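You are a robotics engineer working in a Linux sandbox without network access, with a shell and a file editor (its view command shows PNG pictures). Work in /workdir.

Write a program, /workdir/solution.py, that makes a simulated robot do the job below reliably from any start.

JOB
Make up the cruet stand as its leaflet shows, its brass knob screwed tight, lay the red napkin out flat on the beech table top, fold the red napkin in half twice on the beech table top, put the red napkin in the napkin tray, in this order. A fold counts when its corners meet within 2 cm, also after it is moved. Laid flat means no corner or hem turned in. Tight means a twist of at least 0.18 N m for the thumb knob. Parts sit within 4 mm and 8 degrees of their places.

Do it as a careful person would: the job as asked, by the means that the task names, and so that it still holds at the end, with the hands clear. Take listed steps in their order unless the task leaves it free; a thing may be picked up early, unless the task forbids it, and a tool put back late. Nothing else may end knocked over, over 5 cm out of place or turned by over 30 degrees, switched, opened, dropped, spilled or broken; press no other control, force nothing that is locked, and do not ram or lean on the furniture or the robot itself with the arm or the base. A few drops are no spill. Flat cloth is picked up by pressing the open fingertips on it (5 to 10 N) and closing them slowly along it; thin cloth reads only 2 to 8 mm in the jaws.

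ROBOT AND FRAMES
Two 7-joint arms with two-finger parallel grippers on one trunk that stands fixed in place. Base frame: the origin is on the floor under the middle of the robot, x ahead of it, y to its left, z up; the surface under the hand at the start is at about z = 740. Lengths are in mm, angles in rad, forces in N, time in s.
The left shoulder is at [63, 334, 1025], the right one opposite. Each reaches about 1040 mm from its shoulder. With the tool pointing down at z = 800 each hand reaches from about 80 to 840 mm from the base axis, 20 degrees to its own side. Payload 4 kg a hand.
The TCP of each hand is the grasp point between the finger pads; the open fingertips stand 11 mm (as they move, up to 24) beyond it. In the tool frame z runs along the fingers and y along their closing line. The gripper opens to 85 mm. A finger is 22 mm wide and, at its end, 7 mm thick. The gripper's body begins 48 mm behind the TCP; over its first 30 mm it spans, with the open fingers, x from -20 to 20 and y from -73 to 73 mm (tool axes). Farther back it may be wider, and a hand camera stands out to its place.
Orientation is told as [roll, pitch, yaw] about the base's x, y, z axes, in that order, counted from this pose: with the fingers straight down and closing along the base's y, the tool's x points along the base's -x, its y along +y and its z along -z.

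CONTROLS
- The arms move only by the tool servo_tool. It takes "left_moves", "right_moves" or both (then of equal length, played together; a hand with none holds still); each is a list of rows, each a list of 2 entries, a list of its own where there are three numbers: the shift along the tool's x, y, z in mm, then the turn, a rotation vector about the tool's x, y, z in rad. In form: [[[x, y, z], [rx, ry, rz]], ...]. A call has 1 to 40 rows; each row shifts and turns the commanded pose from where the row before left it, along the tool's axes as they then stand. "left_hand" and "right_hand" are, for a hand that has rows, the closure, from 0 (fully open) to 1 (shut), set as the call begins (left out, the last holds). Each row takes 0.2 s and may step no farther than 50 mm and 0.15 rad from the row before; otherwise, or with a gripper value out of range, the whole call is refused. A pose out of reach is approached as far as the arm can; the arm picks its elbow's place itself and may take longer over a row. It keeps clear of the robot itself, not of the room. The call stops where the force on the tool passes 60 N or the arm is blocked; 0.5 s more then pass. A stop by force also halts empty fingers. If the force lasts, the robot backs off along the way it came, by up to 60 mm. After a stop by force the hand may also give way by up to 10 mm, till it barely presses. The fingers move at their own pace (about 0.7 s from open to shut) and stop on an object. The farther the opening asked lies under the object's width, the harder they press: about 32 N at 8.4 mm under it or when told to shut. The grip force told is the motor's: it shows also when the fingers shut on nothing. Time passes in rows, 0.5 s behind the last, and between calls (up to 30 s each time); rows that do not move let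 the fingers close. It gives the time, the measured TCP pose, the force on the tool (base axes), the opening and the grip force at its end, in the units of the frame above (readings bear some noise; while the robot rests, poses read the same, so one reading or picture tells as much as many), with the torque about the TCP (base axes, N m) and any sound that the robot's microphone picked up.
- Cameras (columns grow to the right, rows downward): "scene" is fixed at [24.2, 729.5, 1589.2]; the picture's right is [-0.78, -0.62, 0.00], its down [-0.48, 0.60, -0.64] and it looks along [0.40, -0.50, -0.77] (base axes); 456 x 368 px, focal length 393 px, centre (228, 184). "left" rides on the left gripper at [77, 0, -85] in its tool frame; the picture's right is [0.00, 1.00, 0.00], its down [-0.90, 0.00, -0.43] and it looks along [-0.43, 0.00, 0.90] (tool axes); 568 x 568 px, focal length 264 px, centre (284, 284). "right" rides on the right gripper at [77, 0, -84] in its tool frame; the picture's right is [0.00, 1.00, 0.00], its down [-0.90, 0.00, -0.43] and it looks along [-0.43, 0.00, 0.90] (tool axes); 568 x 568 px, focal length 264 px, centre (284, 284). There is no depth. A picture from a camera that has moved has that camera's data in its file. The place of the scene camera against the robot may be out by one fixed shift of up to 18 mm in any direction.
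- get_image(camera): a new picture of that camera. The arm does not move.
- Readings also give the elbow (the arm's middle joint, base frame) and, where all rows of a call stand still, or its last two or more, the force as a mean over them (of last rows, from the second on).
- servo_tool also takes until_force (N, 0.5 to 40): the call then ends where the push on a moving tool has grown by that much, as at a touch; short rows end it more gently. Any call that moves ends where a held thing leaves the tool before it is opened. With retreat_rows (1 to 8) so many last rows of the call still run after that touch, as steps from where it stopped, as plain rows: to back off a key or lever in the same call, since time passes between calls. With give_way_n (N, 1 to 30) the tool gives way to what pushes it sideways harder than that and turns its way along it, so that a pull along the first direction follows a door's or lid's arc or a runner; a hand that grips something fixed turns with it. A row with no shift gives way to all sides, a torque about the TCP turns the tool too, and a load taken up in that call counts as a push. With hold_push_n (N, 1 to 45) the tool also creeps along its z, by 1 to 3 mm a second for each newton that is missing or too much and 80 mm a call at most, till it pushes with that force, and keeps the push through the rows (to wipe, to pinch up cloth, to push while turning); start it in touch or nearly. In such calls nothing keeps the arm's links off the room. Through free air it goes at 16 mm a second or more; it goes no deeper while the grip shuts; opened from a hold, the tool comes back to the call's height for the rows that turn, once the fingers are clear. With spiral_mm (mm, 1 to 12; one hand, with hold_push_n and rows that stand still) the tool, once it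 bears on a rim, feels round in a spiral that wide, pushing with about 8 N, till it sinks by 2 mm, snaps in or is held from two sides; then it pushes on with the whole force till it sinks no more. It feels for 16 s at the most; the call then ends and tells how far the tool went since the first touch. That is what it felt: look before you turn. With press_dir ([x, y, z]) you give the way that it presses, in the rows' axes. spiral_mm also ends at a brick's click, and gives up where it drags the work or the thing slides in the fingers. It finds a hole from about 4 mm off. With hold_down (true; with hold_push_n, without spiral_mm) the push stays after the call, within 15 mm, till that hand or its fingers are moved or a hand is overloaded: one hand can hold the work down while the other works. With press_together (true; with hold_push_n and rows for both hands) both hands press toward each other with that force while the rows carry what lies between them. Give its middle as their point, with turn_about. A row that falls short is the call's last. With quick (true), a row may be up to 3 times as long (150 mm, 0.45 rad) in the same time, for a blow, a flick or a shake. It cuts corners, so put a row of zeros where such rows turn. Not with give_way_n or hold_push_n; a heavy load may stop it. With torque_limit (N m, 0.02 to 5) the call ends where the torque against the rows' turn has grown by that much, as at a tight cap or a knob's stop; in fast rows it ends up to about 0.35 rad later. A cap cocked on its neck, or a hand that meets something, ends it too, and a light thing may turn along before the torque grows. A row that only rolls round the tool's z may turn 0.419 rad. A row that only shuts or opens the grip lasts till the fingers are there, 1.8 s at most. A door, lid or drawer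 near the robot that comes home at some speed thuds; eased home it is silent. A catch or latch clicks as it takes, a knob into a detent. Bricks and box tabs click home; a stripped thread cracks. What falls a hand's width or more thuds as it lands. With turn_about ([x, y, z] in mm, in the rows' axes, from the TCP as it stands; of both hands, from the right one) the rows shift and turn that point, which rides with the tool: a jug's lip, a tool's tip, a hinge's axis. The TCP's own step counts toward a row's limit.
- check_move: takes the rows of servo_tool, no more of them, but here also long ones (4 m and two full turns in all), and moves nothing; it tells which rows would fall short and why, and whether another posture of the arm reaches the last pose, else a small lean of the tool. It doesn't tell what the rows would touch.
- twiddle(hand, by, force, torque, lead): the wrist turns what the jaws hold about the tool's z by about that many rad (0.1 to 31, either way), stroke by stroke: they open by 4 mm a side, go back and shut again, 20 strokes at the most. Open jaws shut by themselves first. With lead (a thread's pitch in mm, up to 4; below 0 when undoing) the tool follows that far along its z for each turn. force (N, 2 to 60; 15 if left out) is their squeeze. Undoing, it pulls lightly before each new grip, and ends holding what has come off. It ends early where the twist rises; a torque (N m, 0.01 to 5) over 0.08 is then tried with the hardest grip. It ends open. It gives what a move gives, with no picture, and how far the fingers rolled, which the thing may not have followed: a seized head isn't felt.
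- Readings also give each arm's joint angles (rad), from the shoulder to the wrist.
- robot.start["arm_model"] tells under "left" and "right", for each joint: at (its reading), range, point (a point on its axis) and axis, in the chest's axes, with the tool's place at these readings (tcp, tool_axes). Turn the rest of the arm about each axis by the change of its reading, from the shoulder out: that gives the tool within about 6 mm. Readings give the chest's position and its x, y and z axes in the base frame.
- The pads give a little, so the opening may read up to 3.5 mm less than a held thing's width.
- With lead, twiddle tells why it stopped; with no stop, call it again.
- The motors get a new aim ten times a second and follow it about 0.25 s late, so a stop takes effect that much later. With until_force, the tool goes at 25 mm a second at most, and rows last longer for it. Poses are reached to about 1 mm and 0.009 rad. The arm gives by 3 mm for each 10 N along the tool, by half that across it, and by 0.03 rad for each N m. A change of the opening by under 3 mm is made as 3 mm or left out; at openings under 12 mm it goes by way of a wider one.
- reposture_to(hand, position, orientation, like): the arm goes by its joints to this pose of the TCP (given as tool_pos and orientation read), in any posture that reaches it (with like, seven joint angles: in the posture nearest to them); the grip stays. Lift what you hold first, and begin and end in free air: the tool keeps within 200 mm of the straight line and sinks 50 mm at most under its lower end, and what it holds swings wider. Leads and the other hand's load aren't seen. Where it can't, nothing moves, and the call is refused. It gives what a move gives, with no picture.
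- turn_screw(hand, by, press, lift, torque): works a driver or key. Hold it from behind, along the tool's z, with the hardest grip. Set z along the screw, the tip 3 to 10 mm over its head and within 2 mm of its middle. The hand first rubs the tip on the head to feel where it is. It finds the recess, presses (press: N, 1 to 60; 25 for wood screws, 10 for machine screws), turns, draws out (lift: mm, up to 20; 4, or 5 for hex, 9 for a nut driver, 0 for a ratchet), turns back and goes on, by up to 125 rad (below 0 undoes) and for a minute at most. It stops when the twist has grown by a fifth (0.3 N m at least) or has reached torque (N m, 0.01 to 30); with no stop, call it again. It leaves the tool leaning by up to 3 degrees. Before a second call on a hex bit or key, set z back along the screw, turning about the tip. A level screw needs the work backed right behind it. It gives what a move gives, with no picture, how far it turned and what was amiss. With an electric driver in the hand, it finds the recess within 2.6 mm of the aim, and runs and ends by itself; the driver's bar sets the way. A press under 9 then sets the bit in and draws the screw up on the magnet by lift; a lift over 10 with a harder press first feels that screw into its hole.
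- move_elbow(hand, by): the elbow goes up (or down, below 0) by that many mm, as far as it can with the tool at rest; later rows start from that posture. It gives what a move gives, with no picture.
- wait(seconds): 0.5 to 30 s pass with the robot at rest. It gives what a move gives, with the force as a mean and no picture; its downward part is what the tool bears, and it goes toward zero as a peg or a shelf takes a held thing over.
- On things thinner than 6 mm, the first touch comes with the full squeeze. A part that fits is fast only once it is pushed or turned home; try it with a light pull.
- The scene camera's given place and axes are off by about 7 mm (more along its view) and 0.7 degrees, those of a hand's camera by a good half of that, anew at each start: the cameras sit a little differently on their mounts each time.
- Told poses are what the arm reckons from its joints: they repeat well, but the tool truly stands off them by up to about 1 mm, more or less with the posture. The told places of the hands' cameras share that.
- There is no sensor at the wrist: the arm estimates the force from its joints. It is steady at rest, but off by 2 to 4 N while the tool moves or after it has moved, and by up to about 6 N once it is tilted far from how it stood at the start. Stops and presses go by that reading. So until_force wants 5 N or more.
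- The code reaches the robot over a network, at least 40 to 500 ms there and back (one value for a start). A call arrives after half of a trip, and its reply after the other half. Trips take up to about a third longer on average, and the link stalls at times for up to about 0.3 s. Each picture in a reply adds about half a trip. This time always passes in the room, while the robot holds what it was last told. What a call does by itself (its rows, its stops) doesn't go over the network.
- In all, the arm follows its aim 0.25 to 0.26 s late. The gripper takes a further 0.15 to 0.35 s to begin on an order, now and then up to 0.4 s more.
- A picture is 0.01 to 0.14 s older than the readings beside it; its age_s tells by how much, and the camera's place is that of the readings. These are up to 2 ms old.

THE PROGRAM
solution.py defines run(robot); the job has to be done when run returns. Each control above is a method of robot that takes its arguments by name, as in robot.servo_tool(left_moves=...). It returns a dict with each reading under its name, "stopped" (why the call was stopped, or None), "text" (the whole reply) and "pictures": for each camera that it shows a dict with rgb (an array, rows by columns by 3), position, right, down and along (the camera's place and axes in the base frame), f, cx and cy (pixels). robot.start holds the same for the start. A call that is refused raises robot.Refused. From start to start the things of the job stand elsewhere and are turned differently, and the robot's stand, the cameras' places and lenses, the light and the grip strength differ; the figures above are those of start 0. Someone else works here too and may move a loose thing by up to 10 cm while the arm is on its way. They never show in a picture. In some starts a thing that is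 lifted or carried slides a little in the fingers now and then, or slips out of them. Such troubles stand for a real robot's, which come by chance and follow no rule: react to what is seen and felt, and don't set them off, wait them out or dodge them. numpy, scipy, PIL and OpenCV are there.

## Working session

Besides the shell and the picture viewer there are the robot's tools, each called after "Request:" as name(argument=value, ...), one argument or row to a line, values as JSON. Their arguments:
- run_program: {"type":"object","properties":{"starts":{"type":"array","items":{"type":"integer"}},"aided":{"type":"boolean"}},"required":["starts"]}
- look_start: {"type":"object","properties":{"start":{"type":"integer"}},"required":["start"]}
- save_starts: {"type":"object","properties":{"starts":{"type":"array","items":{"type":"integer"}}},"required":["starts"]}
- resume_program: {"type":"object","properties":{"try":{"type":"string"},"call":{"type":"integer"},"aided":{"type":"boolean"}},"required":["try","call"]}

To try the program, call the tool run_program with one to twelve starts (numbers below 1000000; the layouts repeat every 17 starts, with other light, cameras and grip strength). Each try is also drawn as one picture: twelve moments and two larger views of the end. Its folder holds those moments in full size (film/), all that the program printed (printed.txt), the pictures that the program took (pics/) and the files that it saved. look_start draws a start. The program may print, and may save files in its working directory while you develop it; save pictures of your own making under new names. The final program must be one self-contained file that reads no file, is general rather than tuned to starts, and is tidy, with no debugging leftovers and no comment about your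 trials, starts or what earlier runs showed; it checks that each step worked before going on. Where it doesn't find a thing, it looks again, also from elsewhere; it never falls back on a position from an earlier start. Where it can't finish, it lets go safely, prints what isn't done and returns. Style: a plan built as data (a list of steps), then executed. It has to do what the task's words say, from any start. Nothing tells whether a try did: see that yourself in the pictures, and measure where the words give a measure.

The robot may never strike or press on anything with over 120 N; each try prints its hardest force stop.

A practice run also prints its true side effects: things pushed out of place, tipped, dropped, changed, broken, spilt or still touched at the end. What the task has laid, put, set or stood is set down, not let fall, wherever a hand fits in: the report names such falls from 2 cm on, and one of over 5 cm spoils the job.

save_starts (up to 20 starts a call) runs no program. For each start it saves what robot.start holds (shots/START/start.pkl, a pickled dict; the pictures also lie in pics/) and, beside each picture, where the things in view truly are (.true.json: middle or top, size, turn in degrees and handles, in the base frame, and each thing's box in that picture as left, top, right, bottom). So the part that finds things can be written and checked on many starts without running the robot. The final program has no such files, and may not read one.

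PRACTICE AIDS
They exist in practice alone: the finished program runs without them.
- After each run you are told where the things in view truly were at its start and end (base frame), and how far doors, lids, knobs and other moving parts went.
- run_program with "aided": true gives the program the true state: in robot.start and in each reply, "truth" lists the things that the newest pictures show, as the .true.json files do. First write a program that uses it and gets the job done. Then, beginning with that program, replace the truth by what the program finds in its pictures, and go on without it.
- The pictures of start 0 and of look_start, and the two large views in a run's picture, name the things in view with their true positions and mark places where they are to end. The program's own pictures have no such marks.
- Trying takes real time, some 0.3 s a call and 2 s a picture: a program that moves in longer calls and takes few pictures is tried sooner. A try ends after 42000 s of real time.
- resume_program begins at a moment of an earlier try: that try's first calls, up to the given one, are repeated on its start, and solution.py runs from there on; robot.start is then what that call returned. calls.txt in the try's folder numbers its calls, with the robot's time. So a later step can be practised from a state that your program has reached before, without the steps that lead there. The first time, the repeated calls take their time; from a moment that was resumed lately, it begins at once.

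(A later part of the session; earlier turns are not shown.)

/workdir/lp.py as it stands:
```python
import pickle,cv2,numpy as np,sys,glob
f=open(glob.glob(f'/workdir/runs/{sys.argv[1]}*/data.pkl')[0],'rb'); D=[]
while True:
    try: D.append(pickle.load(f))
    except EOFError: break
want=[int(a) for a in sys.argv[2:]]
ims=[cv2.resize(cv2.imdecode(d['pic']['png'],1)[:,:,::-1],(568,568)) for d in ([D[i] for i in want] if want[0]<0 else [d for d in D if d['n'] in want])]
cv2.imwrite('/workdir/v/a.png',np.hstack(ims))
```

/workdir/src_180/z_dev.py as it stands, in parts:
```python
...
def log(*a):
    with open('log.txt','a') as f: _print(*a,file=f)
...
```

```bash
cd /workdir; grep -E '^#(34[1-9]|35[0-2]) ' runs/180_start140/log.txt | grep -v pic | cut -c1-130; python3 lp.py 180_start143 580 583; sed -n '1,330p' src/e_cruet.py
```

```text
#342 856.5 servo L1 [279.7, 487.3, 799.9] [0.0, 0.0, -0.26] q[2.4, -0.7, 0.4, -1.5] F[1, 0, 1] w36.1 g38.9  [2s] 
#343 857.8 servo L3 [278.8, 487.2, 825.5] [0.0, 0.0, -0.26] q[2.4, -0.5, 0.5, -1.7] F[0, 1, 0] w30.0 g2.1  [1s] 
#344 861.0 servo L11 [370.9, 434.4, 825.4] [0.0, 0.0, -0.26] q[2.2, -0.6, 0.6, -2.0] F[-1, 2, 3] w26.9 g39.2  [4s] 
#345 862.3 servo L3 [370.3, 434.8, 950.9] [0.0, 0.0, -0.26] q[2.0, -0.2, 1.0, -2.3] F[0, 0, -1] w26.9 g38.9  [1s] 
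#346 870.0 servo L35 [543.3, 203.0, 949.8] [-0.0, 0.0, 1.18] q[1.5, 0.1, 1.2, 1.6] F[0, 1, -1] w26.9 g38.9  [8s] 
#347 871.3 servo L3 [543.0, 203.2, 949.9] [-0.0, 0.0, 1.18] q[1.5, 0.1, 1.2, 1.6] F[0, 1, -1] w26.9 g38.7  [1s] 
#348 874.0 servo L6 [560.3, 463.4, 949.1] [0.0, 0.0, 1.18] q[1.4, 0.1, 1.2, 2.1] F[0, -1, -1] w26.9 g39.0  [3s] 
#349 875.6 servo L1 [560.0, 465.6, 951.6] [0.0, 0.0, 1.18] q[1.4, 0.1, 1.2, 2.1] F[-1, 0, -1] w26.9 g38.5  [2s] 
#350 881.9 servo L5 [560.2, 465.8, 823.7] [0.0, 0.0, 1.18] q[1.5, 0.1, 0.9, 2.1] F[0, 1, 0] w26.9 g38.4 stopped in row 4 (left han
#351 883.1 servo L2 [560.5, 465.7, 823.4] [0.0, 0.0, 1.18] q[1.5, 0.1, 0.9, 2.1] F[0, 1, 0] w26.9 g39.2 stopped in row 1 (left han
#352 884.5 servo L1 [560.5, 465.8, 823.4] [0.0, 0.0, 1.18] q[1.5, 0.1, 0.9, 2.1] F[0, 1, 0] w44.0 g0.1  [1s] 


# ---------------------------------------------------------------- making up the cruet stand

PAD = 12.0
YAWS = np.radians(np.arange(0, 360, 7.5))
TIP_LEAN = np.radians(62)
THREAD_LEAD = 1.5
KNOB_TORQUES = (0.3, 0.3, 0.3, 0.24, 0.24, 0.22, 0.22)


class Cruet:
    """The left hand's work on the cruet stand."""

    hand = "left"

    def __init__(self, place):
        self.place, self.body = place, place.body
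        self.stand, self.board, self.held = None, np.zeros((0, 3)), None
        self.loose, self.fitted, self.mirages, self.surveys = {}, [], [], 0

    # ---- looking

    def survey(self):
        """Look over the left half of the table from four sides, each time from a little elsewhere."""
        place, eye = self.place, self.place.eyes[self.hand]
        aside = 45 * heading(2.4 * self.surveys) * min(self.surveys, 1)
        self.surveys += 1
        place.park("right")
        views = [place.view_from(self.hand, aside + [x, y, 1090], down(0, lean))
                 for x, y, lean in ((420, 470, 0), (420, 110, 0), (610, 110, 0.2), (610, 470, 0.2))]
        if self.stand is None:
            calibrate(eye, views)
            stand = find_stand(views)
            place.table = Table(views, stand)
            close = [place.view_from(self.hand, at(stand.middle - 20 * heading(yaw), 930), down(yaw))
                     for yaw in (0, 2.1, -2.1)]
            stand = read_wells(close, find_stand(close[-1:]))
            unmoved = [view for view in views + close if fit_stand([view], stand)[1] > 60]
            self.stand = refine_mount(eye, stand, views, unmoved)
        else:
            self.stand = find_stand(views, self.stand)
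        self.loose = {}
        for shape in SHAPES:
            part = None if shape in self.fitted else self.search(views, shape)
            if part:
                self.loose[shape] = part
        if POST in self.loose and self.loose[POST].foot[2] > BOARD_TOP - 4:
            self.board = fit_board(views, self.loose[POST])

    def search(self, views, shape, near=None):
        """Find a loose part on the table, else on the stand."""
        def allowed(points):
            fine = self.place.table.may_bear(points) & ((self.stand.outside_by(points) < 4) == on_stand)
            if near is not None:
                fine &= np.linalg.norm((points - near)[..., :2], axis=-1) < 140
            others = [part for part in self.loose.values() if part.shape is not shape] + self.fitted_parts()
            for other in others + [part for part in self.mirages if part.shape is shape]:
                for share in (-0.3, 0, 0.3):
                    along = other.middle + other.axis * share * other.shape.height
                    fine &= np.linalg.norm((points - along)[..., :2], axis=-1) > other.shape.radius + 6
            return fine

        for on_stand, grounds in ((False, [TABLE, BOARD_TOP] if shape is POST else [TABLE]),
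                                  (True, [STAND_TOP, WELL_FLOOR])):
            part = find_part(views, shape, allowed, grounds)
            if part or near is not None and self.stand.outside_by(near) > 30:
                return part
        return None

    def views_around(self, point, height):
        """Three pictures of a place: from either side, and last from over it."""
        return [self.place.view_from(self.hand, at(point + offset, height), TOOL_DOWN)
                for offset in ([10, -75, 0], [10, 75, 0], [0, 0, 0])]

    def examine(self, shape):
        """Find a loose part and take a close look at it."""
        for _ in range(5):
            if shape not in self.loose:
                self.survey()
            rough = self.loose.pop(shape, None)
            if rough is None:
                continue
            views = self.views_around(rough.middle, CLEAR + 14)
            found = self.search(views, shape, near=rough.middle)
            if found and apart(found.middle, rough.middle) < 30:
                part = study_part(views, found)
                if shape is KNOB and part.toppled and not part.inverted and part.axis @ rough.axis < 0:
                    part = Part(shape, part.middle, -part.swing, part.score)
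                if part.score > 0.35 and min(part.shows_in([view]) for view in views) > 0.1:
                    self.loose[shape] = part
                    return part
                self.mirages.append(found)
            elif found:
                self.loose[shape] = found
        self.mirages = []
        raise Failed(f"the {shape.name} was not found")

    def home(self, shape):
        """A part as it sits when it is fitted."""
        if shape in BOTTLES:
            return Part(shape, self.stand.seat(shape.tint) + UP * shape.height / 2)
        return Part(shape, self.stand.middle + UP * (shape.height / 2 + (POST.height if shape is KNOB else 0)))

    def fitted_parts(self):
        return [self.home(shape) for shape in self.fitted]

    def look_at_stand(self):
        views = self.views_around(self.stand.middle - [25, 0, 0], 950)
        try:
            self.stand = find_stand(views, self.stand)
        except Failed:
            self.survey()
            views = self.views_around(self.stand.middle - [25, 0, 0], 950)
            self.stand = find_stand(views, self.stand)
        return views

    def tell_wells_apart(self, views):
        """The stand may have turned along with the knob, so see anew which well is which."""
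        def agreement(stand):
            return sum(Part(shape, stand.seat(tint) + UP * shape.height / 2).shows_in(views) if shape in self.fitted
                       else mean_tint(views, tint, stand.seat(tint) + 7 * ring(12)).mean() for shape, tint in BOTTLES.items())

        stands = [Stand(self.stand.middle, self.stand.angle + quarter * np.pi / 2, self.stand.tints) for quarter in range(4)]
        log(">>   wells", [round(agreement(stand), 1) for stand in stands])
        self.stand = max(stands, key=agreement)

    def is_home(self, views, shape):
        """Whether a part shows in its place, in all views or in the one where the post hides it least."""
        home = self.home(shape)

        def shows(some):
            part = fit_outline(some, home, np.eye(3), [1, 1, 3, FIXED, FIXED], (5, 3, 2))
            log("   home", shape.name, len(some), part.score, part.shows_in(some), part.middle - home.middle)
            return part.score + 0.4 * part.shows_in(some) > 0.48 and np.linalg.norm(part.middle - home.middle) < 5

        behind = unit(at(home.middle - self.stand.middle, 0))
        return shows(views) or shape in BOTTLES and shows([min(views, key=lambda v: unit(at(home.middle - v.camera()[0], 0)) @ behind)])

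    # ---- choosing poses

    def obstacles(self, without):
        parts = [part for part in (*self.loose.values(), *self.fitted_parts()) if part.shape is not without]
        return np.vstack([self.stand.cloud(), self.board, self.place.table.leaflet_cloud()]
                         + [part.cloud() for part in parts])

    def rate(self, poses, opening, cloud):
        """How good these poses are for the hand, by room around it, reach and wrist; below 0 is no good."""
        arm, worth, wrist = self.body.arms[self.hand], [], []
        for index, (position, axes) in enumerate(poses):
            near = cloud[np.linalg.norm(cloud - position, axis=1) < 330]
            room = clearance(position, axes, opening, near) if len(near) else np.inf
            if room < 1.5 or arm.stretch(position, axes) > 0.99:
                return -1.0
            joints, miss = self.body.foresee(self.hand, poses[:index + 1])
            worth.append(20 + min(room, 12) - min(miss, 30) - 30 * max(abs(joints[5]) - 1.85, 0))
            wrist.append(joints[6])
        winding = abs(wrap((max(wrist) + min(wrist)) / 2)) + np.ptp(wrist) / 2
        return min(worth) - 30 * max(winding - 2.6, 0)

    def grip_pose(self, part, axes):
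        """The pose that has a part's gripping place between the pads, with the fingers off the ground."""
        shape = part.shape
        height = shape.height - shape.grip_height if part.inverted else shape.grip_height
        position = part.foot + part.axis * height - PAD * axes[:, 2]
        ground = max(part.middle[2] - shape.half_height(part.tilt), TABLE)
        return at(position, max(position[2], ground + 2.5 + droop(axes, 2 * shape.radius))), axes

    def grip_from_above(self, part, leans=(0.0,), rises=(0.0,)):
        outward = bearing(part.middle - self.body.arms[self.hand].shoulder)
        lying = 0.3 < part.tilt < 2.8
        yaws = bearing(part.axis) + np.add.outer([0, np.pi], [-0.2, 0, 0.2]).ravel() if lying else YAWS
        cloud, opening = self.obstacles(part.shape), 2 * part.shape.radius + 18
        for lean, rise in itertools.product(leans, rises):
            options = [self.grip_pose(part.moved(UP * rise, np.eye(3)), down(yaw, lean, outward)) for yaw in yaws]
            rated = [(self.rate([pose], opening, cloud) + np.cos(yaw) - 40 * abs(pose[1][2, 1]) * (not lying)
                      - 10 * abs(pose[1][:, 1] @ part.axis) * lying, pose) for yaw, pose in zip(yaws, options)]
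            worth, pose = max(rated, key=lambda option: option[0])
            if worth > 5:
                return pose
        return None

    def tipping(self, part, way, cloud):
        """The worth, the grip and the last pose for tipping a part so that its end along `way` comes down."""
        shape = part.shape
        grip = self.grip_pose(part, down(way + np.pi, TIP_LEAN, way))
        swing = turn(np.cross(UP, heading(way)) * np.pi / 2)
        after = (grip[0] + UP * max(shape.grip_height - shape.radius, 3), swing @ grip[1])
        return self.rate([grip, after], 2 * shape.radius + 18, cloud), grip, after

    def tipping_ways(self, spot):
        """The headings in which the arm can tip a thing: about at right angles to its reach."""
        return bearing(spot - self.body.arms[self.hand].shoulder) + np.array([-1.2, -0.8, -1.6, 1.2, 0.8, 1.6])

    def best_tipping(self, part):
        """Hover over a part ready to tip it where it lies; None if the arm can't do that there."""
        ways = self.tipping_ways(part.middle) if part.inverted else [bearing(-part.axis)]
        cloud = self.obstacles(part.shape)
        options = sorted((self.tipping(part, way, cloud) for way in ways), key=lambda option: -option[0])
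        for worth, grip, after in options[:2]:
            if worth > 25:
                self.hover(part, grip, then=[after])
                if self.body.reaches(self.hand, [grip, (grip[0] + 60 * UP, grip[1]), (grip[0] + 60 * UP, after[1]), after]):
                    return grip, after
        return None

    def free_spots(self, cloud, here):
        """Other places on the table with much room around them, at an easy reach; the best first."""
        table = self.place.table
        spots = mesh(np.arange(table.front + 90, table.leaflet_foot - 80, 20),
                     np.arange(table.left - 520, table.left - 60, 20), TABLE).reshape(-1, 3)
        room = np.linalg.norm(spots[:, None, :2] - cloud[None, ::3, :2], axis=2).min(1)
        reach = np.linalg.norm((spots - self.body.arms[self.hand].shoulder)[:, :2], axis=1)
        chosen = [here]
        for index in np.argsort(np.maximum(np.abs(reach - 510) - 60, 0) - np.minimum(room, 110)):
            if len(chosen) < 50 and room[index] > 35 and all(apart(spots[index], other) > 35 for other in chosen):
                chosen.append(spots[index])
        if len(chosen) == 1:
            raise Failed("there is no free spot on the table")
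        return chosen[1:]

    # ---- handling

    def in_hand(self):
        position, axes = self.body.pose(self.hand)
        return self.held.moved(position, axes)

    def hold(self, part):
        position, axes = self.body.pose(self.hand)
        self.held = part.moved(-axes.T @ position, axes.T)

    def check_width(self, shape):
        if not -8 < self.body.width(self.hand) - 2 * shape.radius < 9:
            raise Failed(f"the {shape.name} is not between the fingers")

    def hover(self, part, grip, then=()):
        self.place.travel(self.hand, *grip, CLEAR + droop(grip[1], 0), opening=2 * part.shape.radius + 18, then=then)

    def pick_up(self, part, grip):
        """Take a part that the hand hovers over."""
        body, place, hand, shape = self.body, self.place, self.hand, part.shape
        position, axes = grip
        place.lower(hand, position, axes)
        body.settle(hand, position, axes)
        views = [place.look(hand)]
        seen = fit_outline(views, part, np.eye(3), [3, 3, FIXED, FIXED, FIXED])
        sight = np.linspace(views[0].camera()[0], part.middle + 10 * UP, 30)
        hidden = np.linalg.norm(self.obstacles(shape)[:, None] - sight[:-5], axis=2).min() < 8
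        if hidden or apart(seen.middle, part.middle) < 2.5:
            seen = part
        if not hidden and (seen.shows_in(views) < 0.15 or apart(seen.middle, part.middle) > 6):
            raise Failed(f"the {shape.name} is no longer where it was")
        body.settle(hand, position + seen.middle - part.middle, axes)
        body.jaws(hand, 0)
        self.check_width(shape)
        del self.loose[shape]
        self.hold(seen)
        self.held = self.held.moved([0, -self.held.middle[1], 0], np.eye(3))
        body.shift(hand, 25 * UP, step=10)
        self.check_width(shape)

    def draw_in(self):
        """Bring a part that was taken near the table's edge farther in, as low as the things around it allow."""
        table, (position, axes) = self.place.table, self.body.aim[self.hand]
        inward = np.array([max(table.front + 120 - position[0], 0), min(table.left - 110 - position[1], 0), 0])
        cloud, load = self.obstacles(self.held.shape), self.held.cloud()[::4] @ axes.T
        for rise, swing in itertools.product(range(0, 100, 20), (0, 0.5, -0.5)) if np.linalg.norm(inward) > 20 else ():
            way = np.linspace(0, 1, 9)[:, None] * (turn(UP * swing) @ inward) + position + rise * UP
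            if all(clearance(point, axes, self.body.width(self.hand), cloud) > 6
                   and spatial.distance.cdist(load + point, cloud).min() > 10 for point in way):
                return self.body.play({self.hand: glide((position, axes), (way[0], axes), 3) + [(p, axes) for p in way[1:]]})

    def carry(self, position, axes):
        """Bring the held part over a position, above all else on the table."""
        if self.body.aim[self.hand][0][2] < CLEAR:
            self.draw_in()
        level = CLEAR + max(np.linalg.norm(self.held.cloud(), axis=1).max(), droop(axes, 0))
        self.place.travel(self.hand, position, axes, level)
        self.check_width(self.held.shape)

    def release(self):
        self.body.jaws(self.hand, 2 * self.held.shape.radius + 14)
        self.held = None
        position, axes = self.body.aim[self.hand]
        above = at(position, max(position[2] + 15, CLEAR + droop(axes, 0)))
        self.body.go(self.hand, above, self.body.leaning(self.hand, above, axes, 0.99), step=25)

    def touch_down(self, lowest, highest, force=6):
        """Lower the hand till the part bears, which it can between two heights of the TCP; gives the height."""
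        height = np.inf
        for _ in range(6):
            touched = self.body.go(self.hand, at(self.body.aim[self.hand][0], lowest), until_force=force)
            before, height = height, self.body.pose(self.hand)[0][2]
            if not touched or height < highest or before - height < 3:
                break
        return height

    def set_down(self, spot, axes):
        """Put the held part on the table at a spot, with the hand in these axes."""
        part = self.held.moved(np.zeros(3), axes)
        position = at(spot, TABLE + part.shape.half_height(part.tilt)) - part.middle
        self.place.lower(self.hand, at(position, min(position[2] + 45, self.body.aim[self.hand][0][2])), axes)
        self.touch_down(position[2] - 12, position[2] + 8)
        self.loose[part.shape] = self.in_hand()
        self.release()

    def put_aside(self):
        """Take the held part to a free spot; unless it is upright, to one where it can be tipped up."""
        part, axes = self.in_hand(), self.body.aim[self.hand][1]
        shape, cloud = part.shape, self.obstacles(part.shape)
        spots = self.free_spots(cloud, part.middle)
        spot = spots[0]
        if part.toppled:
            def worth(option):
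                ways = option[1] + np.array([-0.08, 0.08])
                poses = zip(*resting(shape, np.array([[*option[0][:2], way + np.pi] for way in ways]), TABLE, np.pi / 2))
                return min(round(self.tipping(Part(shape, *pose), way, cloud)[0]) for pose, way in zip(poses, ways))

            spot, way = max(((spot, way) for spot in spots for way in self.tipping_ways(spot)), key=worth)
            if not part.inverted:
                axes = turn(UP * (way - bearing(-part.axis))) @ axes
        self.carry(at(spot - axes @ self.held.middle, CLEAR), axes)
        self.set_down(spot, axes)

    def fetch(self, shape):
        """Get a part upright into the hand, first standing it up or bringing it in reach if need be."""
        for _ in range(7):
            part = self.examine(shape)
            upright = part.tilt < 0.1 and part.score > (0.7 if shape is KNOB else 0.45)
            grip = self.grip_from_above(part) if upright else None
```

View /workdir/v/a.png

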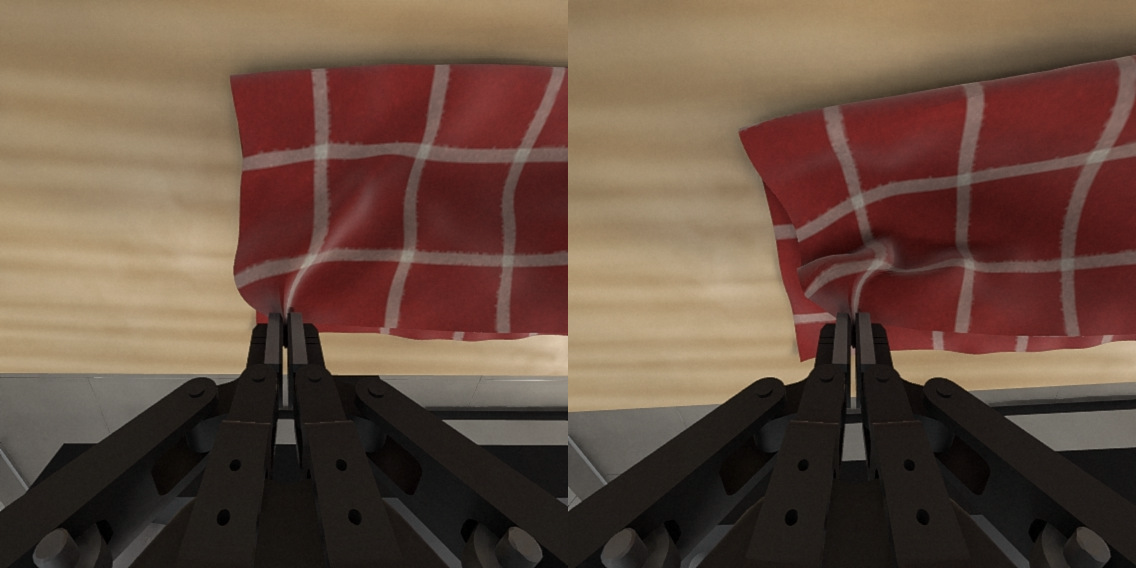

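```bash
cd /workdir; grep -n -A14 'def sees' src/b_vision.py; grep -n -A22 'def hand_mask\|def unhidden\|def free_of' src/b_vision.py | head -40; grep -n -A8 'def mean_tint' src/b_vision.py; grep -n 'self.open\|self.valid\|self.clear' src/b_vision.py; sed -n '330,530p' src/e_cruet.py
```

```text
137:    def sees(self, points):
138-        return pick(self.clear(), self.project(points))
139-
140-    def contour(self, points, tangents, mount=None, coloured=False):
141-        """An edge in the picture, for fit_edges."""
142-        image = self.channels if coloured else self.light
143-        return image, self.project(points, mount), self.project(points + 0.3 * tangents, mount)
144-
145-
146-def mean_tint(views, name, points):
147-    seen = sum(view.sees(points) for view in views)
148-    return sum(view.tint_at(name, points) for view in views) / np.maximum(seen, 1.0)
149-
150-
151-def right_of(pixels, ahead):
146:def mean_tint(views, name, points):
147-    seen = sum(view.sees(points) for view in views)
148-    return sum(view.tint_at(name, points) for view in views) / np.maximum(seen, 1.0)
149-
150-
151-def right_of(pixels, ahead):
152-    along = ahead - pixels
153-    along /= np.maximum(np.linalg.norm(along, axis=-1, keepdims=True), 1e-9)
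154-    return np.stack([-along[..., 1], along[..., 0]], -1)
82:        self.eye, self.tool, self.opening = eye, tool, opening
109:            for low, high in hand_boxes(self.opening)[:-2]:
121:            beech = (np.abs(colours) < [0.9, 0.04, 0.06]).all(2) & (self.clear() > 0)
131:            self.cache[name] = (np.clip(margin.min(2), -1, 1) * self.clear()).astype(np.float32)
138:        return pick(self.clear(), self.project(points))
            grip = self.grip_from_above(part) if upright else None
            if grip:
                self.hover(part, grip)
                return self.pick_up(part, grip)
            tip = self.best_tipping(part) if part.toppled else None
            if tip:
                grip, (_, tipped) = tip
                self.pick_up(part, grip)
                self.body.shift(self.hand, 35 * UP, step=15)
                try:
                    self.body.go(self.hand, self.body.aim[self.hand][0], tipped, swing=0.1)
                except OutOfReach:
                    tipped = grip[1]
                self.set_down(part.middle, tipped)
                continue
            grip = self.grip_from_above(part, leans=(0.0, 0.25, -0.2, 0.5, -0.4), rises=(0, 5, 10))
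            if grip is None:
                raise Failed(f"there is no room for the fingers around the {shape.name}")
            self.hover(part, grip)
            self.pick_up(part, grip)
            self.put_aside()
        raise Failed(f"the {shape.name} would not stand upright")

    def pose_over(self, foot, axes):
        """The TCP position that puts the held part's foot at a point."""
        return foot - axes @ self.held.foot

    def present(self, shape, entry):
        """Bring the held part's foot just over the place where it goes in, at the height `entry`."""
        cloud, home = self.obstacles(shape), self.home(shape)
        inward = bearing(self.stand.middle - home.middle) if shape in BOTTLES else 0.0

        def worth(yaw):
            poses = [(self.pose_over(at(home.foot, z), down(yaw)), down(yaw)) for z in (home.foot[2], entry + 10)]
            rating = self.rate(poses, 2 * shape.radius + 14, cloud[cloud[:, 2] > STAND_TOP])
            return rating + 4 * np.cos(yaw - inward) if rating > 0 else -9

        yaw = max(YAWS, key=worth)
        if worth(yaw) < 0:
            raise Failed(f"the hand has no way to the place of the {shape.name}")
        axes = down(yaw)
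        self.carry(self.pose_over(home.foot, axes), axes)
        view = self.place.look(self.hand)
        self.stand = find_stand([view], self.stand)
        if apart(self.home(shape).middle, home.middle) > 8:
            return self.present(shape, entry)
        slid = max((self.in_hand().moved(-UP * by, np.eye(3)) for by in range(-2, 22, 2)),
                   key=lambda part: fit_outline([view], part, axes, [FIXED] * 5, (2,)).score)
        seen = fit_outline([view], slid, axes, [0.1, FIXED, 3, FIXED, FIXED], (3, 2))
        if seen.score < (0.33 if shape is KNOB else 0.25):
            raise Failed(f"the {shape.name} has turned in the fingers")
        self.hold(seen)
        position = self.pose_over(at(self.home(shape).foot, entry + 6), axes)
        self.place.lower(self.hand, position, axes)
        self.body.settle(self.hand, position, axes)
        return position[2] - 6

    def insert(self, shape, entry):
        """Lower the held part into its place, feeling for the opening if it meets the rim."""
        rim = self.present(shape, entry)
        seated = rim - entry + self.home(shape).foot[2]
        height = self.touch_down(seated - 8, rim + 4)
        if height > seated + 3:
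            self.body.play({self.hand: [self.body.aim[self.hand]] * 2}, hold_push_n=8, spiral_mm=5)
            height = self.touch_down(seated - 8, seated + 4, force=9)
        if height > seated + 22:
            raise Failed(f"the {shape.name} does not go home")

    # ---- steps

    def fit(self, shape):
        """Put the post over the rod, or a bottle into the well of its colour."""
        if shape not in self.loose and self.is_home(self.look_at_stand(), shape):
            return self.fitted.append(shape)
        self.fetch(shape)
        self.insert(shape, STAND_TOP if shape in BOTTLES else ROD_TOP)
        self.release()
        if not self.is_home(self.look_at_stand(), shape):
            raise Failed(f"the {shape.name} does not sit in its place")
        self.fitted.append(shape)

    def knob_height(self):
        """How far the knob stands over its seat, or None if it isn't on the rod."""
        views, home = self.look_at_stand(), self.home(KNOB)
        self.tell_wells_apart(views)
        rough = max((home.moved(UP * rise, np.eye(3)) for rise in range(0, 15, 2)),
                    key=lambda part: part.shows_in(views, alone=True))
        part = fit_outline(views, rough, np.eye(3), [2, 2, 4, FIXED, FIXED], (4, 3, 2))
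        on_rod = part.shows_in(views) > 0.3 and apart(part.middle, home.middle) < 4
        return part.middle[2] - home.middle[2] if on_rod else None

    def twist_knob(self, by, torque=KNOB_TORQUES[0]):
        """Turn the knob on; tells whether it came tight."""
        reply = self.body.call("twiddle", hand=self.hand, by=by, lead=THREAD_LEAD, torque=torque)
        self.body.aim[self.hand] = self.body.pose(self.hand)
        return "torque asked for" in (reply["stopped"] or "")

    def start_knob(self):
        if KNOB not in self.loose and self.knob_height() is not None:
            return
        self.fetch(KNOB)
        rim = self.pose_over(at(self.stand.middle, ROD_TOP), TOOL_DOWN)[2]
        self.present(KNOB, ROD_TOP)
        if self.touch_down(rim - 8, rim + 4, force=5) < rim - 6:
            raise Failed("the knob missed the rod")
        self.twist_knob(9)
        self.release()
        if self.knob_height() is None:
            raise Failed("the knob did not take the thread")

    def tighten_knob(self):
        rise = self.knob_height()
        if rise is None:
            self.start_knob()
            rise = self.knob_height() or 0.0
        position = self.home(KNOB).middle + UP * (rise + PAD + 1)
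        self.place.travel(self.hand, position, TOOL_DOWN, ROD_TOP + 55, opening=44)
        self.place.lower(self.hand, position, TOOL_DOWN)
        self.body.settle(self.hand, position, TOOL_DOWN)
        tight = any(self.twist_knob(31, torque) for torque in KNOB_TORQUES[0 if rise > 2 else 2:])
        self.body.shift(self.hand, 45 * UP, step=20)
        rise = self.knob_height()
        if not tight or rise is None or rise > 3.5:
            raise Failed("the knob is not screwed down tight")
        self.fitted = [shape for shape in self.fitted if shape is not KNOB] + [KNOB]

    def move_stand(self, spot):
        """Carry the stand by its top to a spot, just off the table."""
        body, place, hand = self.body, self.place, self.hand
        top, width = (self.home(KNOB).middle, 2 * KNOB.radius) if KNOB in self.fitted else (at(self.stand.middle, ROD_TOP - 3), 8)
        way = at(spot, 0) - at(top, 0)
        yaw = bearing(top + way / 2 - body.arms[hand].shoulder)
        axes = min((body.leaning(hand, end + 50 * UP, down(yaw)) for end in (top, top + way)), key=lambda r: -r[2, 2])
        position = top - PAD * axes[:, 2] + UP * 11 * abs(axes[2, 0])
        place.travel(hand, position, axes, ROD_TOP + 55, opening=44)
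        place.lower(hand, position, axes)
        body.jaws(hand, 0)
        if abs(body.width(hand) - width) > 7:
            raise Failed("the cruet stand is not between the fingers")
        body.shift(hand, 11 * UP, step=4)
        body.shift(hand, way, step=10)
        body.go(hand, position + way, step=4)
        body.jaws(hand, 44)
        body.shift(hand, 45 * UP, step=20)
        self.stand = Stand(top + way, self.stand.angle, self.stand.tints)
        self.look_at_stand()

    def stand_spots(self):
        """Places on the beech top to which the stand can be carried straight, past all that lies about."""
        table, here = self.place.table, self.stand.middle
        spots = mesh(np.arange(table.front + 100, table.leaflet_foot - 100, 10),
                     np.arange(table.left - 450, table.left - 95, 10), STAND_TOP).reshape(-1, 3)
        cloud = np.vstack([self.board, table.leaflet_cloud()[:1]] + [part.cloud() for part in self.loose.values()])
        axes = turn(UP * (self.stand.angle - np.pi / 4))
        local, ways = (cloud[::2] - here) @ axes, (spots - here) @ axes
        least = np.minimum(np.abs(local[:, :2]).max(1) - 0.5, STAND_HALF + 10)
        free = [(np.abs(local - share * ways[:, None])[..., :2].max(2) > least).all(1) for share in np.linspace(0, 1, 16)]
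        return spots[np.all(free, 0)]

    def bring_stand_in_reach(self):
        arm = self.body.arms[self.hand]

        def stretch(middle):
            return max(arm.stretch(at(middle + self.stand.well(index) - self.stand.middle, 860), TOOL_DOWN)
                       for index in range(4))

        if stretch(self.stand.middle) > 0.995:
            spots = [spot for spot in self.stand_spots() if stretch(spot) < 0.97]
            if spots:
                self.move_stand(min(spots, key=lambda spot: apart(spot, self.stand.middle)))

    def clear_stand_away(self):
        """Move the finished stand to the left, so that the middle of the table is free."""
        arm = self.body.arms[self.hand]
        spots = [spot for spot in self.stand_spots() if arm.stretch(at(spot, 930), TOOL_DOWN) < 0.97]
        if spots:
            best = max(spots, key=lambda spot: spot[1] - 0.1 * apart(spot, self.stand.middle))
            if best[1] > self.stand.middle[1] + 25:
                self.move_stand(best)

    def check(self):
        """Make sure that all parts still sit in their places."""
        views = self.look_at_stand()
        for shape in BOTTLES:
            if not self.is_home(views, shape):
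                self.fitted = [other for other in self.fitted if other is not shape]
                self.fit(shape)

    def let_go(self):
        """Set down what the hand still holds and draw it clear; what is known of the parts no longer counts."""
        body, hand = self.body, self.hand
        body.play({hand: [body.aim[hand]] * 3})
        if self.held is not None and body.width(hand) > 8:
            try:
                self.put_aside()
            except Failed:
                self.touch_down(TABLE + 20, TABLE + 30)
        self.held, self.loose = None, {}
        body.jaws(hand, max(body.width(hand) + 14, 44))
        self.place.withdraw(hand)
```

```bash
cd /workdir; for s in 140 139 147; do awk '/STEP make room/{f=1} /STEP make sure/{f=0} f' runs/180_start$s/log.txt | grep -E 'w2[0-9]\.' | cut -c1-130 | sed 's/q\[[^]]*\]//'; done; sed -n '100,116p' src/b_vision.py; grep -n -A16 'def hand_boxes' src/*.py | cut -d- -f3- ; grep -n -A18 'def fit_board' src/c_things.py | cut -d- -f2-
```

```text
#484 1140.1 servo L1 [564.6, 253.6, 875.8] [0.0, 0.0, 0.03]  F[-1, 1, 1] w28.0 g39.1  [3s] 
#485 1141.6 servo L3 [564.4, 254.2, 887.0] [0.0, 0.0, 0.03]  F[1, 1, -14] w28.0 g39.2  [3s] 
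#486 1147.0 servo L20 [559.3, 445.8, 886.4] [-0.0, 0.0, 0.03]  F[1, 0, -14] w28.0 g38.6  [10s] 
#487 1148.3 servo L3 [560.4, 444.9, 880.9] [0.01, -0.0, 0.03]  F[3, -1, -7] w28.0 g39.2  [2s] 
#231 635.9 servo L1 [576.9, 230.8, 876.4] [-0.0, -0.0, 0.05]  F[1, 0, 0] w27.4 g31.2  [1s] 
#232 637.4 servo L3 [575.6, 231.5, 883.6] [-0.0, 0.0, 0.05]  F[-1, -1, -16] w27.4 g31.3  [3s] 
#233 644.4 servo L27 [579.6, 496.2, 885.8] [-0.0, 0.0, 0.05]  F[-1, 0, -15] w27.4 g30.6  [12s] 
#234 645.8 servo L3 [580.3, 495.3, 876.9] [-0.0, 0.0, 0.05]  F[-1, -1, -15] w27.4 g30.7  [2s] 
#289 710.6 servo L1 [611.2, 259.2, 876.4] [0.0, 0.01, -0.01]  F[1, 2, -1] w28.1 g26.4  [3s] 
#290 711.8 servo L3 [610.1, 257.8, 880.5] [0.0, 0.01, -0.01]  F[1, 0, -14] w28.1 g26.2  [3s] 
#291 716.0 servo L14 [611.3, 393.2, 886.0] [0.0, 0.01, -0.01]  F[0, -2, -16] w27.8 g25.8  [8s] 
#292 717.3 servo L3 [610.6, 395.6, 877.6] [0.0, 0.01, -0.01]  F[1, -1, -15] w27.8 g26.3  [3s] 
        return local[..., :2] / np.maximum(local[..., 2:], 1.0) * self.focal + self.middle

    def from_tool(self, points):
        return self.tool[0] + np.asarray(points, float) @ self.tool[1].T

    def clear(self):
        """1 where the picture is not taken up by the gripper."""
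        if "clear" not in self.cache:
            mask = self.cache["clear"] = np.ones(self.light.shape, np.float32)
            for low, high in hand_boxes(self.opening)[:-2]:
                corners = np.array(list(itertools.product(*zip(low - 1.5, high + 1.5))))
                corners[:, 0] = np.minimum(corners[:, 0], 30)
                pixels = np.clip(self.project(self.from_tool(corners)), -2000, 2000)
                cv2.fillConvexPoly(mask, cv2.convexHull(pixels.astype(np.int32)), 0)
            mask[int(0.8 * len(mask)):] = 0
        return self.cache["clear"]

src/b_vision.py:45:def hand_boxes(opening):
    """The gripper as boxes (lowest corner, highest corner) in the tool frame."""
    gap, tip = opening / 2, tip_reach(opening)
    finger = [((-11, gap, tip - 8), (11, gap + 7.5, tip)), ((-11, gap, tip - 30), (11, gap + 12, tip - 8)),
              ((-14, gap, tip - 48), (14, gap + 22, tip - 30))]
    mirrored = [((low[0], -high[1], low[2]), (high[0], -low[1], high[2])) for low, high in finger]
    wide = 62 + 0.13 * opening
    rest = [((-20, -wide + 14, -48), (20, -gap, tip - 48)), ((-20, gap, -48), (20, wide - 14, tip - 48)),
            ((-20, -wide, -78), (20, wide, -48)), ((-44, -wide, -110), (44, wide, -78)),
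            ((-48, -48, -300), (48, 48, -110)), ((40, -26, -125), (100, 26, -70))]
    return np.array(finger + mirrored + rest, float)


def clearance(position, axes, opening, cloud):
    """The least distance between the gripper in this pose and a cloud of points."""
    boxes, local = hand_boxes(opening), (cloud - position) @ axes
    gaps = np.maximum(np.maximum(boxes[:, :1] - local, local - boxes[:, 1:]), 0)
337:def fit_board(views, post):
    """Points on the top of the peg board, which lies some way round the post on its peg."""
    corners = np.array([[-87.5, -27.5, 0], [27.5, -27.5, 0], [27.5, 27.5, 0], [-87.5, 27.5, 0]])
    sides = list(zip(corners, np.roll(corners, -1, 0)))
    outline = np.vstack([np.linspace(a, b, 16)[1:-1] for a, b in sides])
    outward = np.repeat([np.cross(unit(b - a), UP) for a, b in sides], 14, 0)

    def contrast(angle):
        inner, outer = ((outline + step * outward) @ turn(UP * angle).T + at(post.middle, BOARD_TOP) for step in (-3, 2))
        return sum(np.clip(np.abs(pick(view.light, view.project(inner)) - pick(view.light, view.project(outer))), 0, 0.15)
                   @ view.sees(inner) for view in views)

    angle = max(np.radians(np.arange(0, 360, 1.5)), key=contrast)
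    top = mesh(np.linspace(-87.5, 27.5, 24), np.linspace(-27.5, 27.5, 12), 0).reshape(-1, 3)
    peg = np.outer([6, 12, 18], UP)
    return np.vstack([top, peg]) @ turn(UP * angle).T + at(post.middle, BOARD_TOP)


# ---------------------------------------------------------------- the table
```

```bash
cd /workdir; grep -E '^#(61[0-9]|62[0-5]|70[5-9]|71[0-2]|72[7-9]) ' runs/180_start142/log.txt | grep -v pic | sed -E "s/F\[[^]]*\]//g; s/\{'left hand out of reach, approached as far as the arm can'//; s/ servo//; s/g[0-9.]+//g" | cut -c1-200 | sed -n '1,2p;14,18p;23,28p'; for s in 145 150 152; do grep -B7 'FAILED flat.*not in' runs/180_start$s/log.txt | grep -v pic | sed -E 's/ servo L.* R([0-9]+)/ R\1/; s/q\[[^]]*\]//' | cut -c1-150 | tail -5; done
```

```text
#610 1167.0 L9 [479.6, 127.7, 903.1] [0.0, 0.01, -0.58] q[1.7, 0.9, 1.3, 2.5]  w48.4   [2s] 
#611 1168.1 L2 [479.1, 128.7, 832.9] [0.0, 0.01, -0.58] q[1.8, 1.0, 1.2, 2.5]  w48.4   [1s] 
#624 1188.5 L10 [477.7, 129.9, 960.6] [-0.01, -0.0, -0.58] q[1.6, 0.8, 1.4, 2.6]  w1.6   [11s] 
#625 1190.5 L15 [533.7, 29.1, 1022.9] [-0.01, -0.13, -0.58] q[1.3, 1.0, 1.6, 2.5]  w1.6   [8s] : 'row 7 (row 7: joint 1 at its end (1 is at the shoulder); short by 6.0 mm and 0.0 rad)'}
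#705 1342.1 L1 [335.7, 202.3, 779.9] [0.0, -0.0, -2.48] q[2.3, 1.0, 0.5, -2.1]  w3.6   [5s] 
#707 1343.9 L5 [337.9, 211.2, 874.1] [-0.0, 0.0, -2.47] q[2.2, 0.6, 0.8, -1.7]  w3.6  R5 [450.8, 67.2, 870.6] [0.0, -0.01, -2.48] q[1.3, 0.2, 1.1, -0.3]  w2.0   [9s] 
#708 1347.3 L10 [480.6, 114.6, 1099.4] [0.0, -0.0, -3.13] q[1.2, 0.6, 1.7, -1.0]  w3.2  R10 [478.9, -54.7, 1097.6] [-0.0, 0.0, -3.14] q[1.1, 0.1, 1.6, -0.6]  w2.0   [18s] 
#728 1391.7 L13 [564.6, 72.0, 902.3] [0.0, -0.01, 2.37] q[1.3, 0.9, 1.5, -0.3]  w48.0   [2s] 
#729 1393.0 L2 [537.9, 46.4, 849.9] [-0.0, -0.0, 2.36] q[1.4, 1.3, 1.6, -0.5]  w48.0  R2 [397.1, -97.9, 832.9] [0.01, 0.0, 2.36] q[1.9, -0.1, 0.7, -1.3]  w48.4   [1s] : 'row 2 (row 2: joint 1 at its e
>>   pinched  #356 [[385, 179, 767], [461, -16, 741], [623, -91, 741], [562, -1, 741]] tips [([395, 186, 742], 3.2), ([543, -46, 741], 1.1)]
#357 981.0 R5 [540.6, -46.5, 869.9] [-0.0, -0.0, -2.59]  F[1, 0, 0] w1.1 g19.7  [10s] 
#358 983.4 R9 [529.9, -99.6, 1099.6] [-0.0, 0.0, -3.14]  F[0, 0, 0] w0.8 g19.2  [10s] 
#359 985.7 R7 [529.7, -130.2, 1099.1] [-0.0, 0.0, -3.14]  F[0, 1, 0] w0.0 g16.4 stopped in row 5 (right hand): the force on the tool changed by as muc
!! FAILED flat 359 the napkin is not in the right hand
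#743 1667.3 R5 [426.7, -107.9, 870.3] [0.0, -0.01, 2.59]  F[6, 5, -1] w1.7 g38.7  [6s] 
#744 1670.0 R9 [528.3, -77.5, 1097.4] [0.01, -0.01, -3.14]  F[1, 0, 1] w1.7 g39.0  [6s] 
#745 1671.5 R9 [528.4, -80.2, 1097.0] [0.01, -0.01, -3.14]  F[3, 2, 2] w1.7 g38.5 stopped in row 2 (right hand): the force on the tool changed by as m
#746 1672.9 R8 [528.5, -83.7, 1097.4] [0.01, -0.0, -3.14]  F[1, -1, 0] w0.0 g31.1 stopped in row 2 (right hand): the force on the tool changed by as m
!! FAILED flat 746 the napkin is not in the right hand
#315 802.4 R9 [574.5, -133.3, 1099.7] [-0.0, 0.0, 3.13]  F[0, 0, 0] w1.5 g23.6  [11s] 
#316 804.4 R6 [574.4, -153.2, 1100.0] [-0.01, 0.0, 3.14]  F[1, 2, 2] w1.5 g24.2 stopped in row 4 (left hand): the force on the tool changed by as much
#317 806.1 R4 [574.6, -161.7, 1098.4] [-0.0, 0.0, -3.14]  F[0, 6, 1] w1.5 g23.9 stopped in row 3 (right hand): the force on the tool changed by as muc
#318 807.8 R3 [575.0, -174.8, 1099.1] [0.0, -0.0, 3.14]  F[1, -1, 1] w0.0 g19.3 stopped in row 3 (right hand): the force on the tool changed by as muc
!! FAILED flat 318 the napkin is not in the right hand
```

```bash
cd /workdir; python3 - <<'E'
import re,glob
for f in sorted(glob.glob('runs/180_*/log.txt'))[:8]:
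    t=open(f).read()
    for h,y in (('L','4[12]\d'),('R','-4[12]\d')):
        q=[m.split(', ')[1] for m in re.findall(h+r'\d+ \[(?:39|40)\d\.\d, '+y+r'\.\d, 10[678]\d\.\d\] \[[^]]*\] q\[([^]]*)\]',t)]
        print(f[14:17],h,*[a for a,b in zip(q,[None]+q) if a!=b])
E
grep -h 'elbow \[' runs/180_*/log.txt | cut -c11-90 | head -8
```

```text
137 L 0.0 0.1 0.0 0.1 -0.0 0.0 0.1 -0.0 0.0
137 R 0.0 -0.0 0.0
139 L 0.0 0.1 0.6 0.8 -0.1
139 R 0.0 -0.0
140 L
140 R 0.0
142 L 0.0 0.2 0.3 0.5 0.4 0.7 0.8 -0.1 -0.0 0.0 0.1
142 R 0.2 -0.0 0.4
143 L 0.1 0.2 0.4 0.3 0.4 0.0 -0.0 0.0 0.1
143 R 0.0 -0.0
144 L 0.1 0.2 -0.0 0.0 0.1
144 R 0.2 0.0
145 L 0.0 0.1 0.3 0.1 0.2 0.1 0.2 0.3 0.5 0.3 0.5
145 R 0.2 0.0
147 L 0.0 0.1 0.4 0.3 0.7 0.5 -0.1
147 R 0.1 -0.0
 [289.1, 555.1, 1297.1] [-0.759  0.869 -0.199  2.424 -1.157  0.768  1.655]
 [350.1, -279.1, 1325.0] [ 0.192  0.773  0.175  2.445 -1.63   0.991  1.653]
 [287.8, 556.0, 1297.2] [-0.763  0.871 -0.187  2.409 -1.126  0.784  1.635]
 [351.9, -289.9, 1326.1] [ 0.155  0.773  0.096  2.442 -1.658  0.942  1.648]
 [215.1, 607.0, 1301.0] [-1.042  0.857 -0.11   2.381 -0.586  0.846  1.546]
 [241.0, -98.1, 1324.9] [ 0.927  0.773  0.112  2.454 -2.321  0.984  1.581]
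 [239.8, 599.0, 1293.0] [-0.965  0.883 -0.267  2.393 -0.794  0.742  1.494]
 [307.1, -172.0, 1326.0] [ 0.588  0.773 -0.003  2.457 -2.173  0.913  1.662]<stdin>:4: SyntaxWarning: invalid escape sequence '\d'
<stdin>:4: SyntaxWarning: invalid escape sequence '\d'
```

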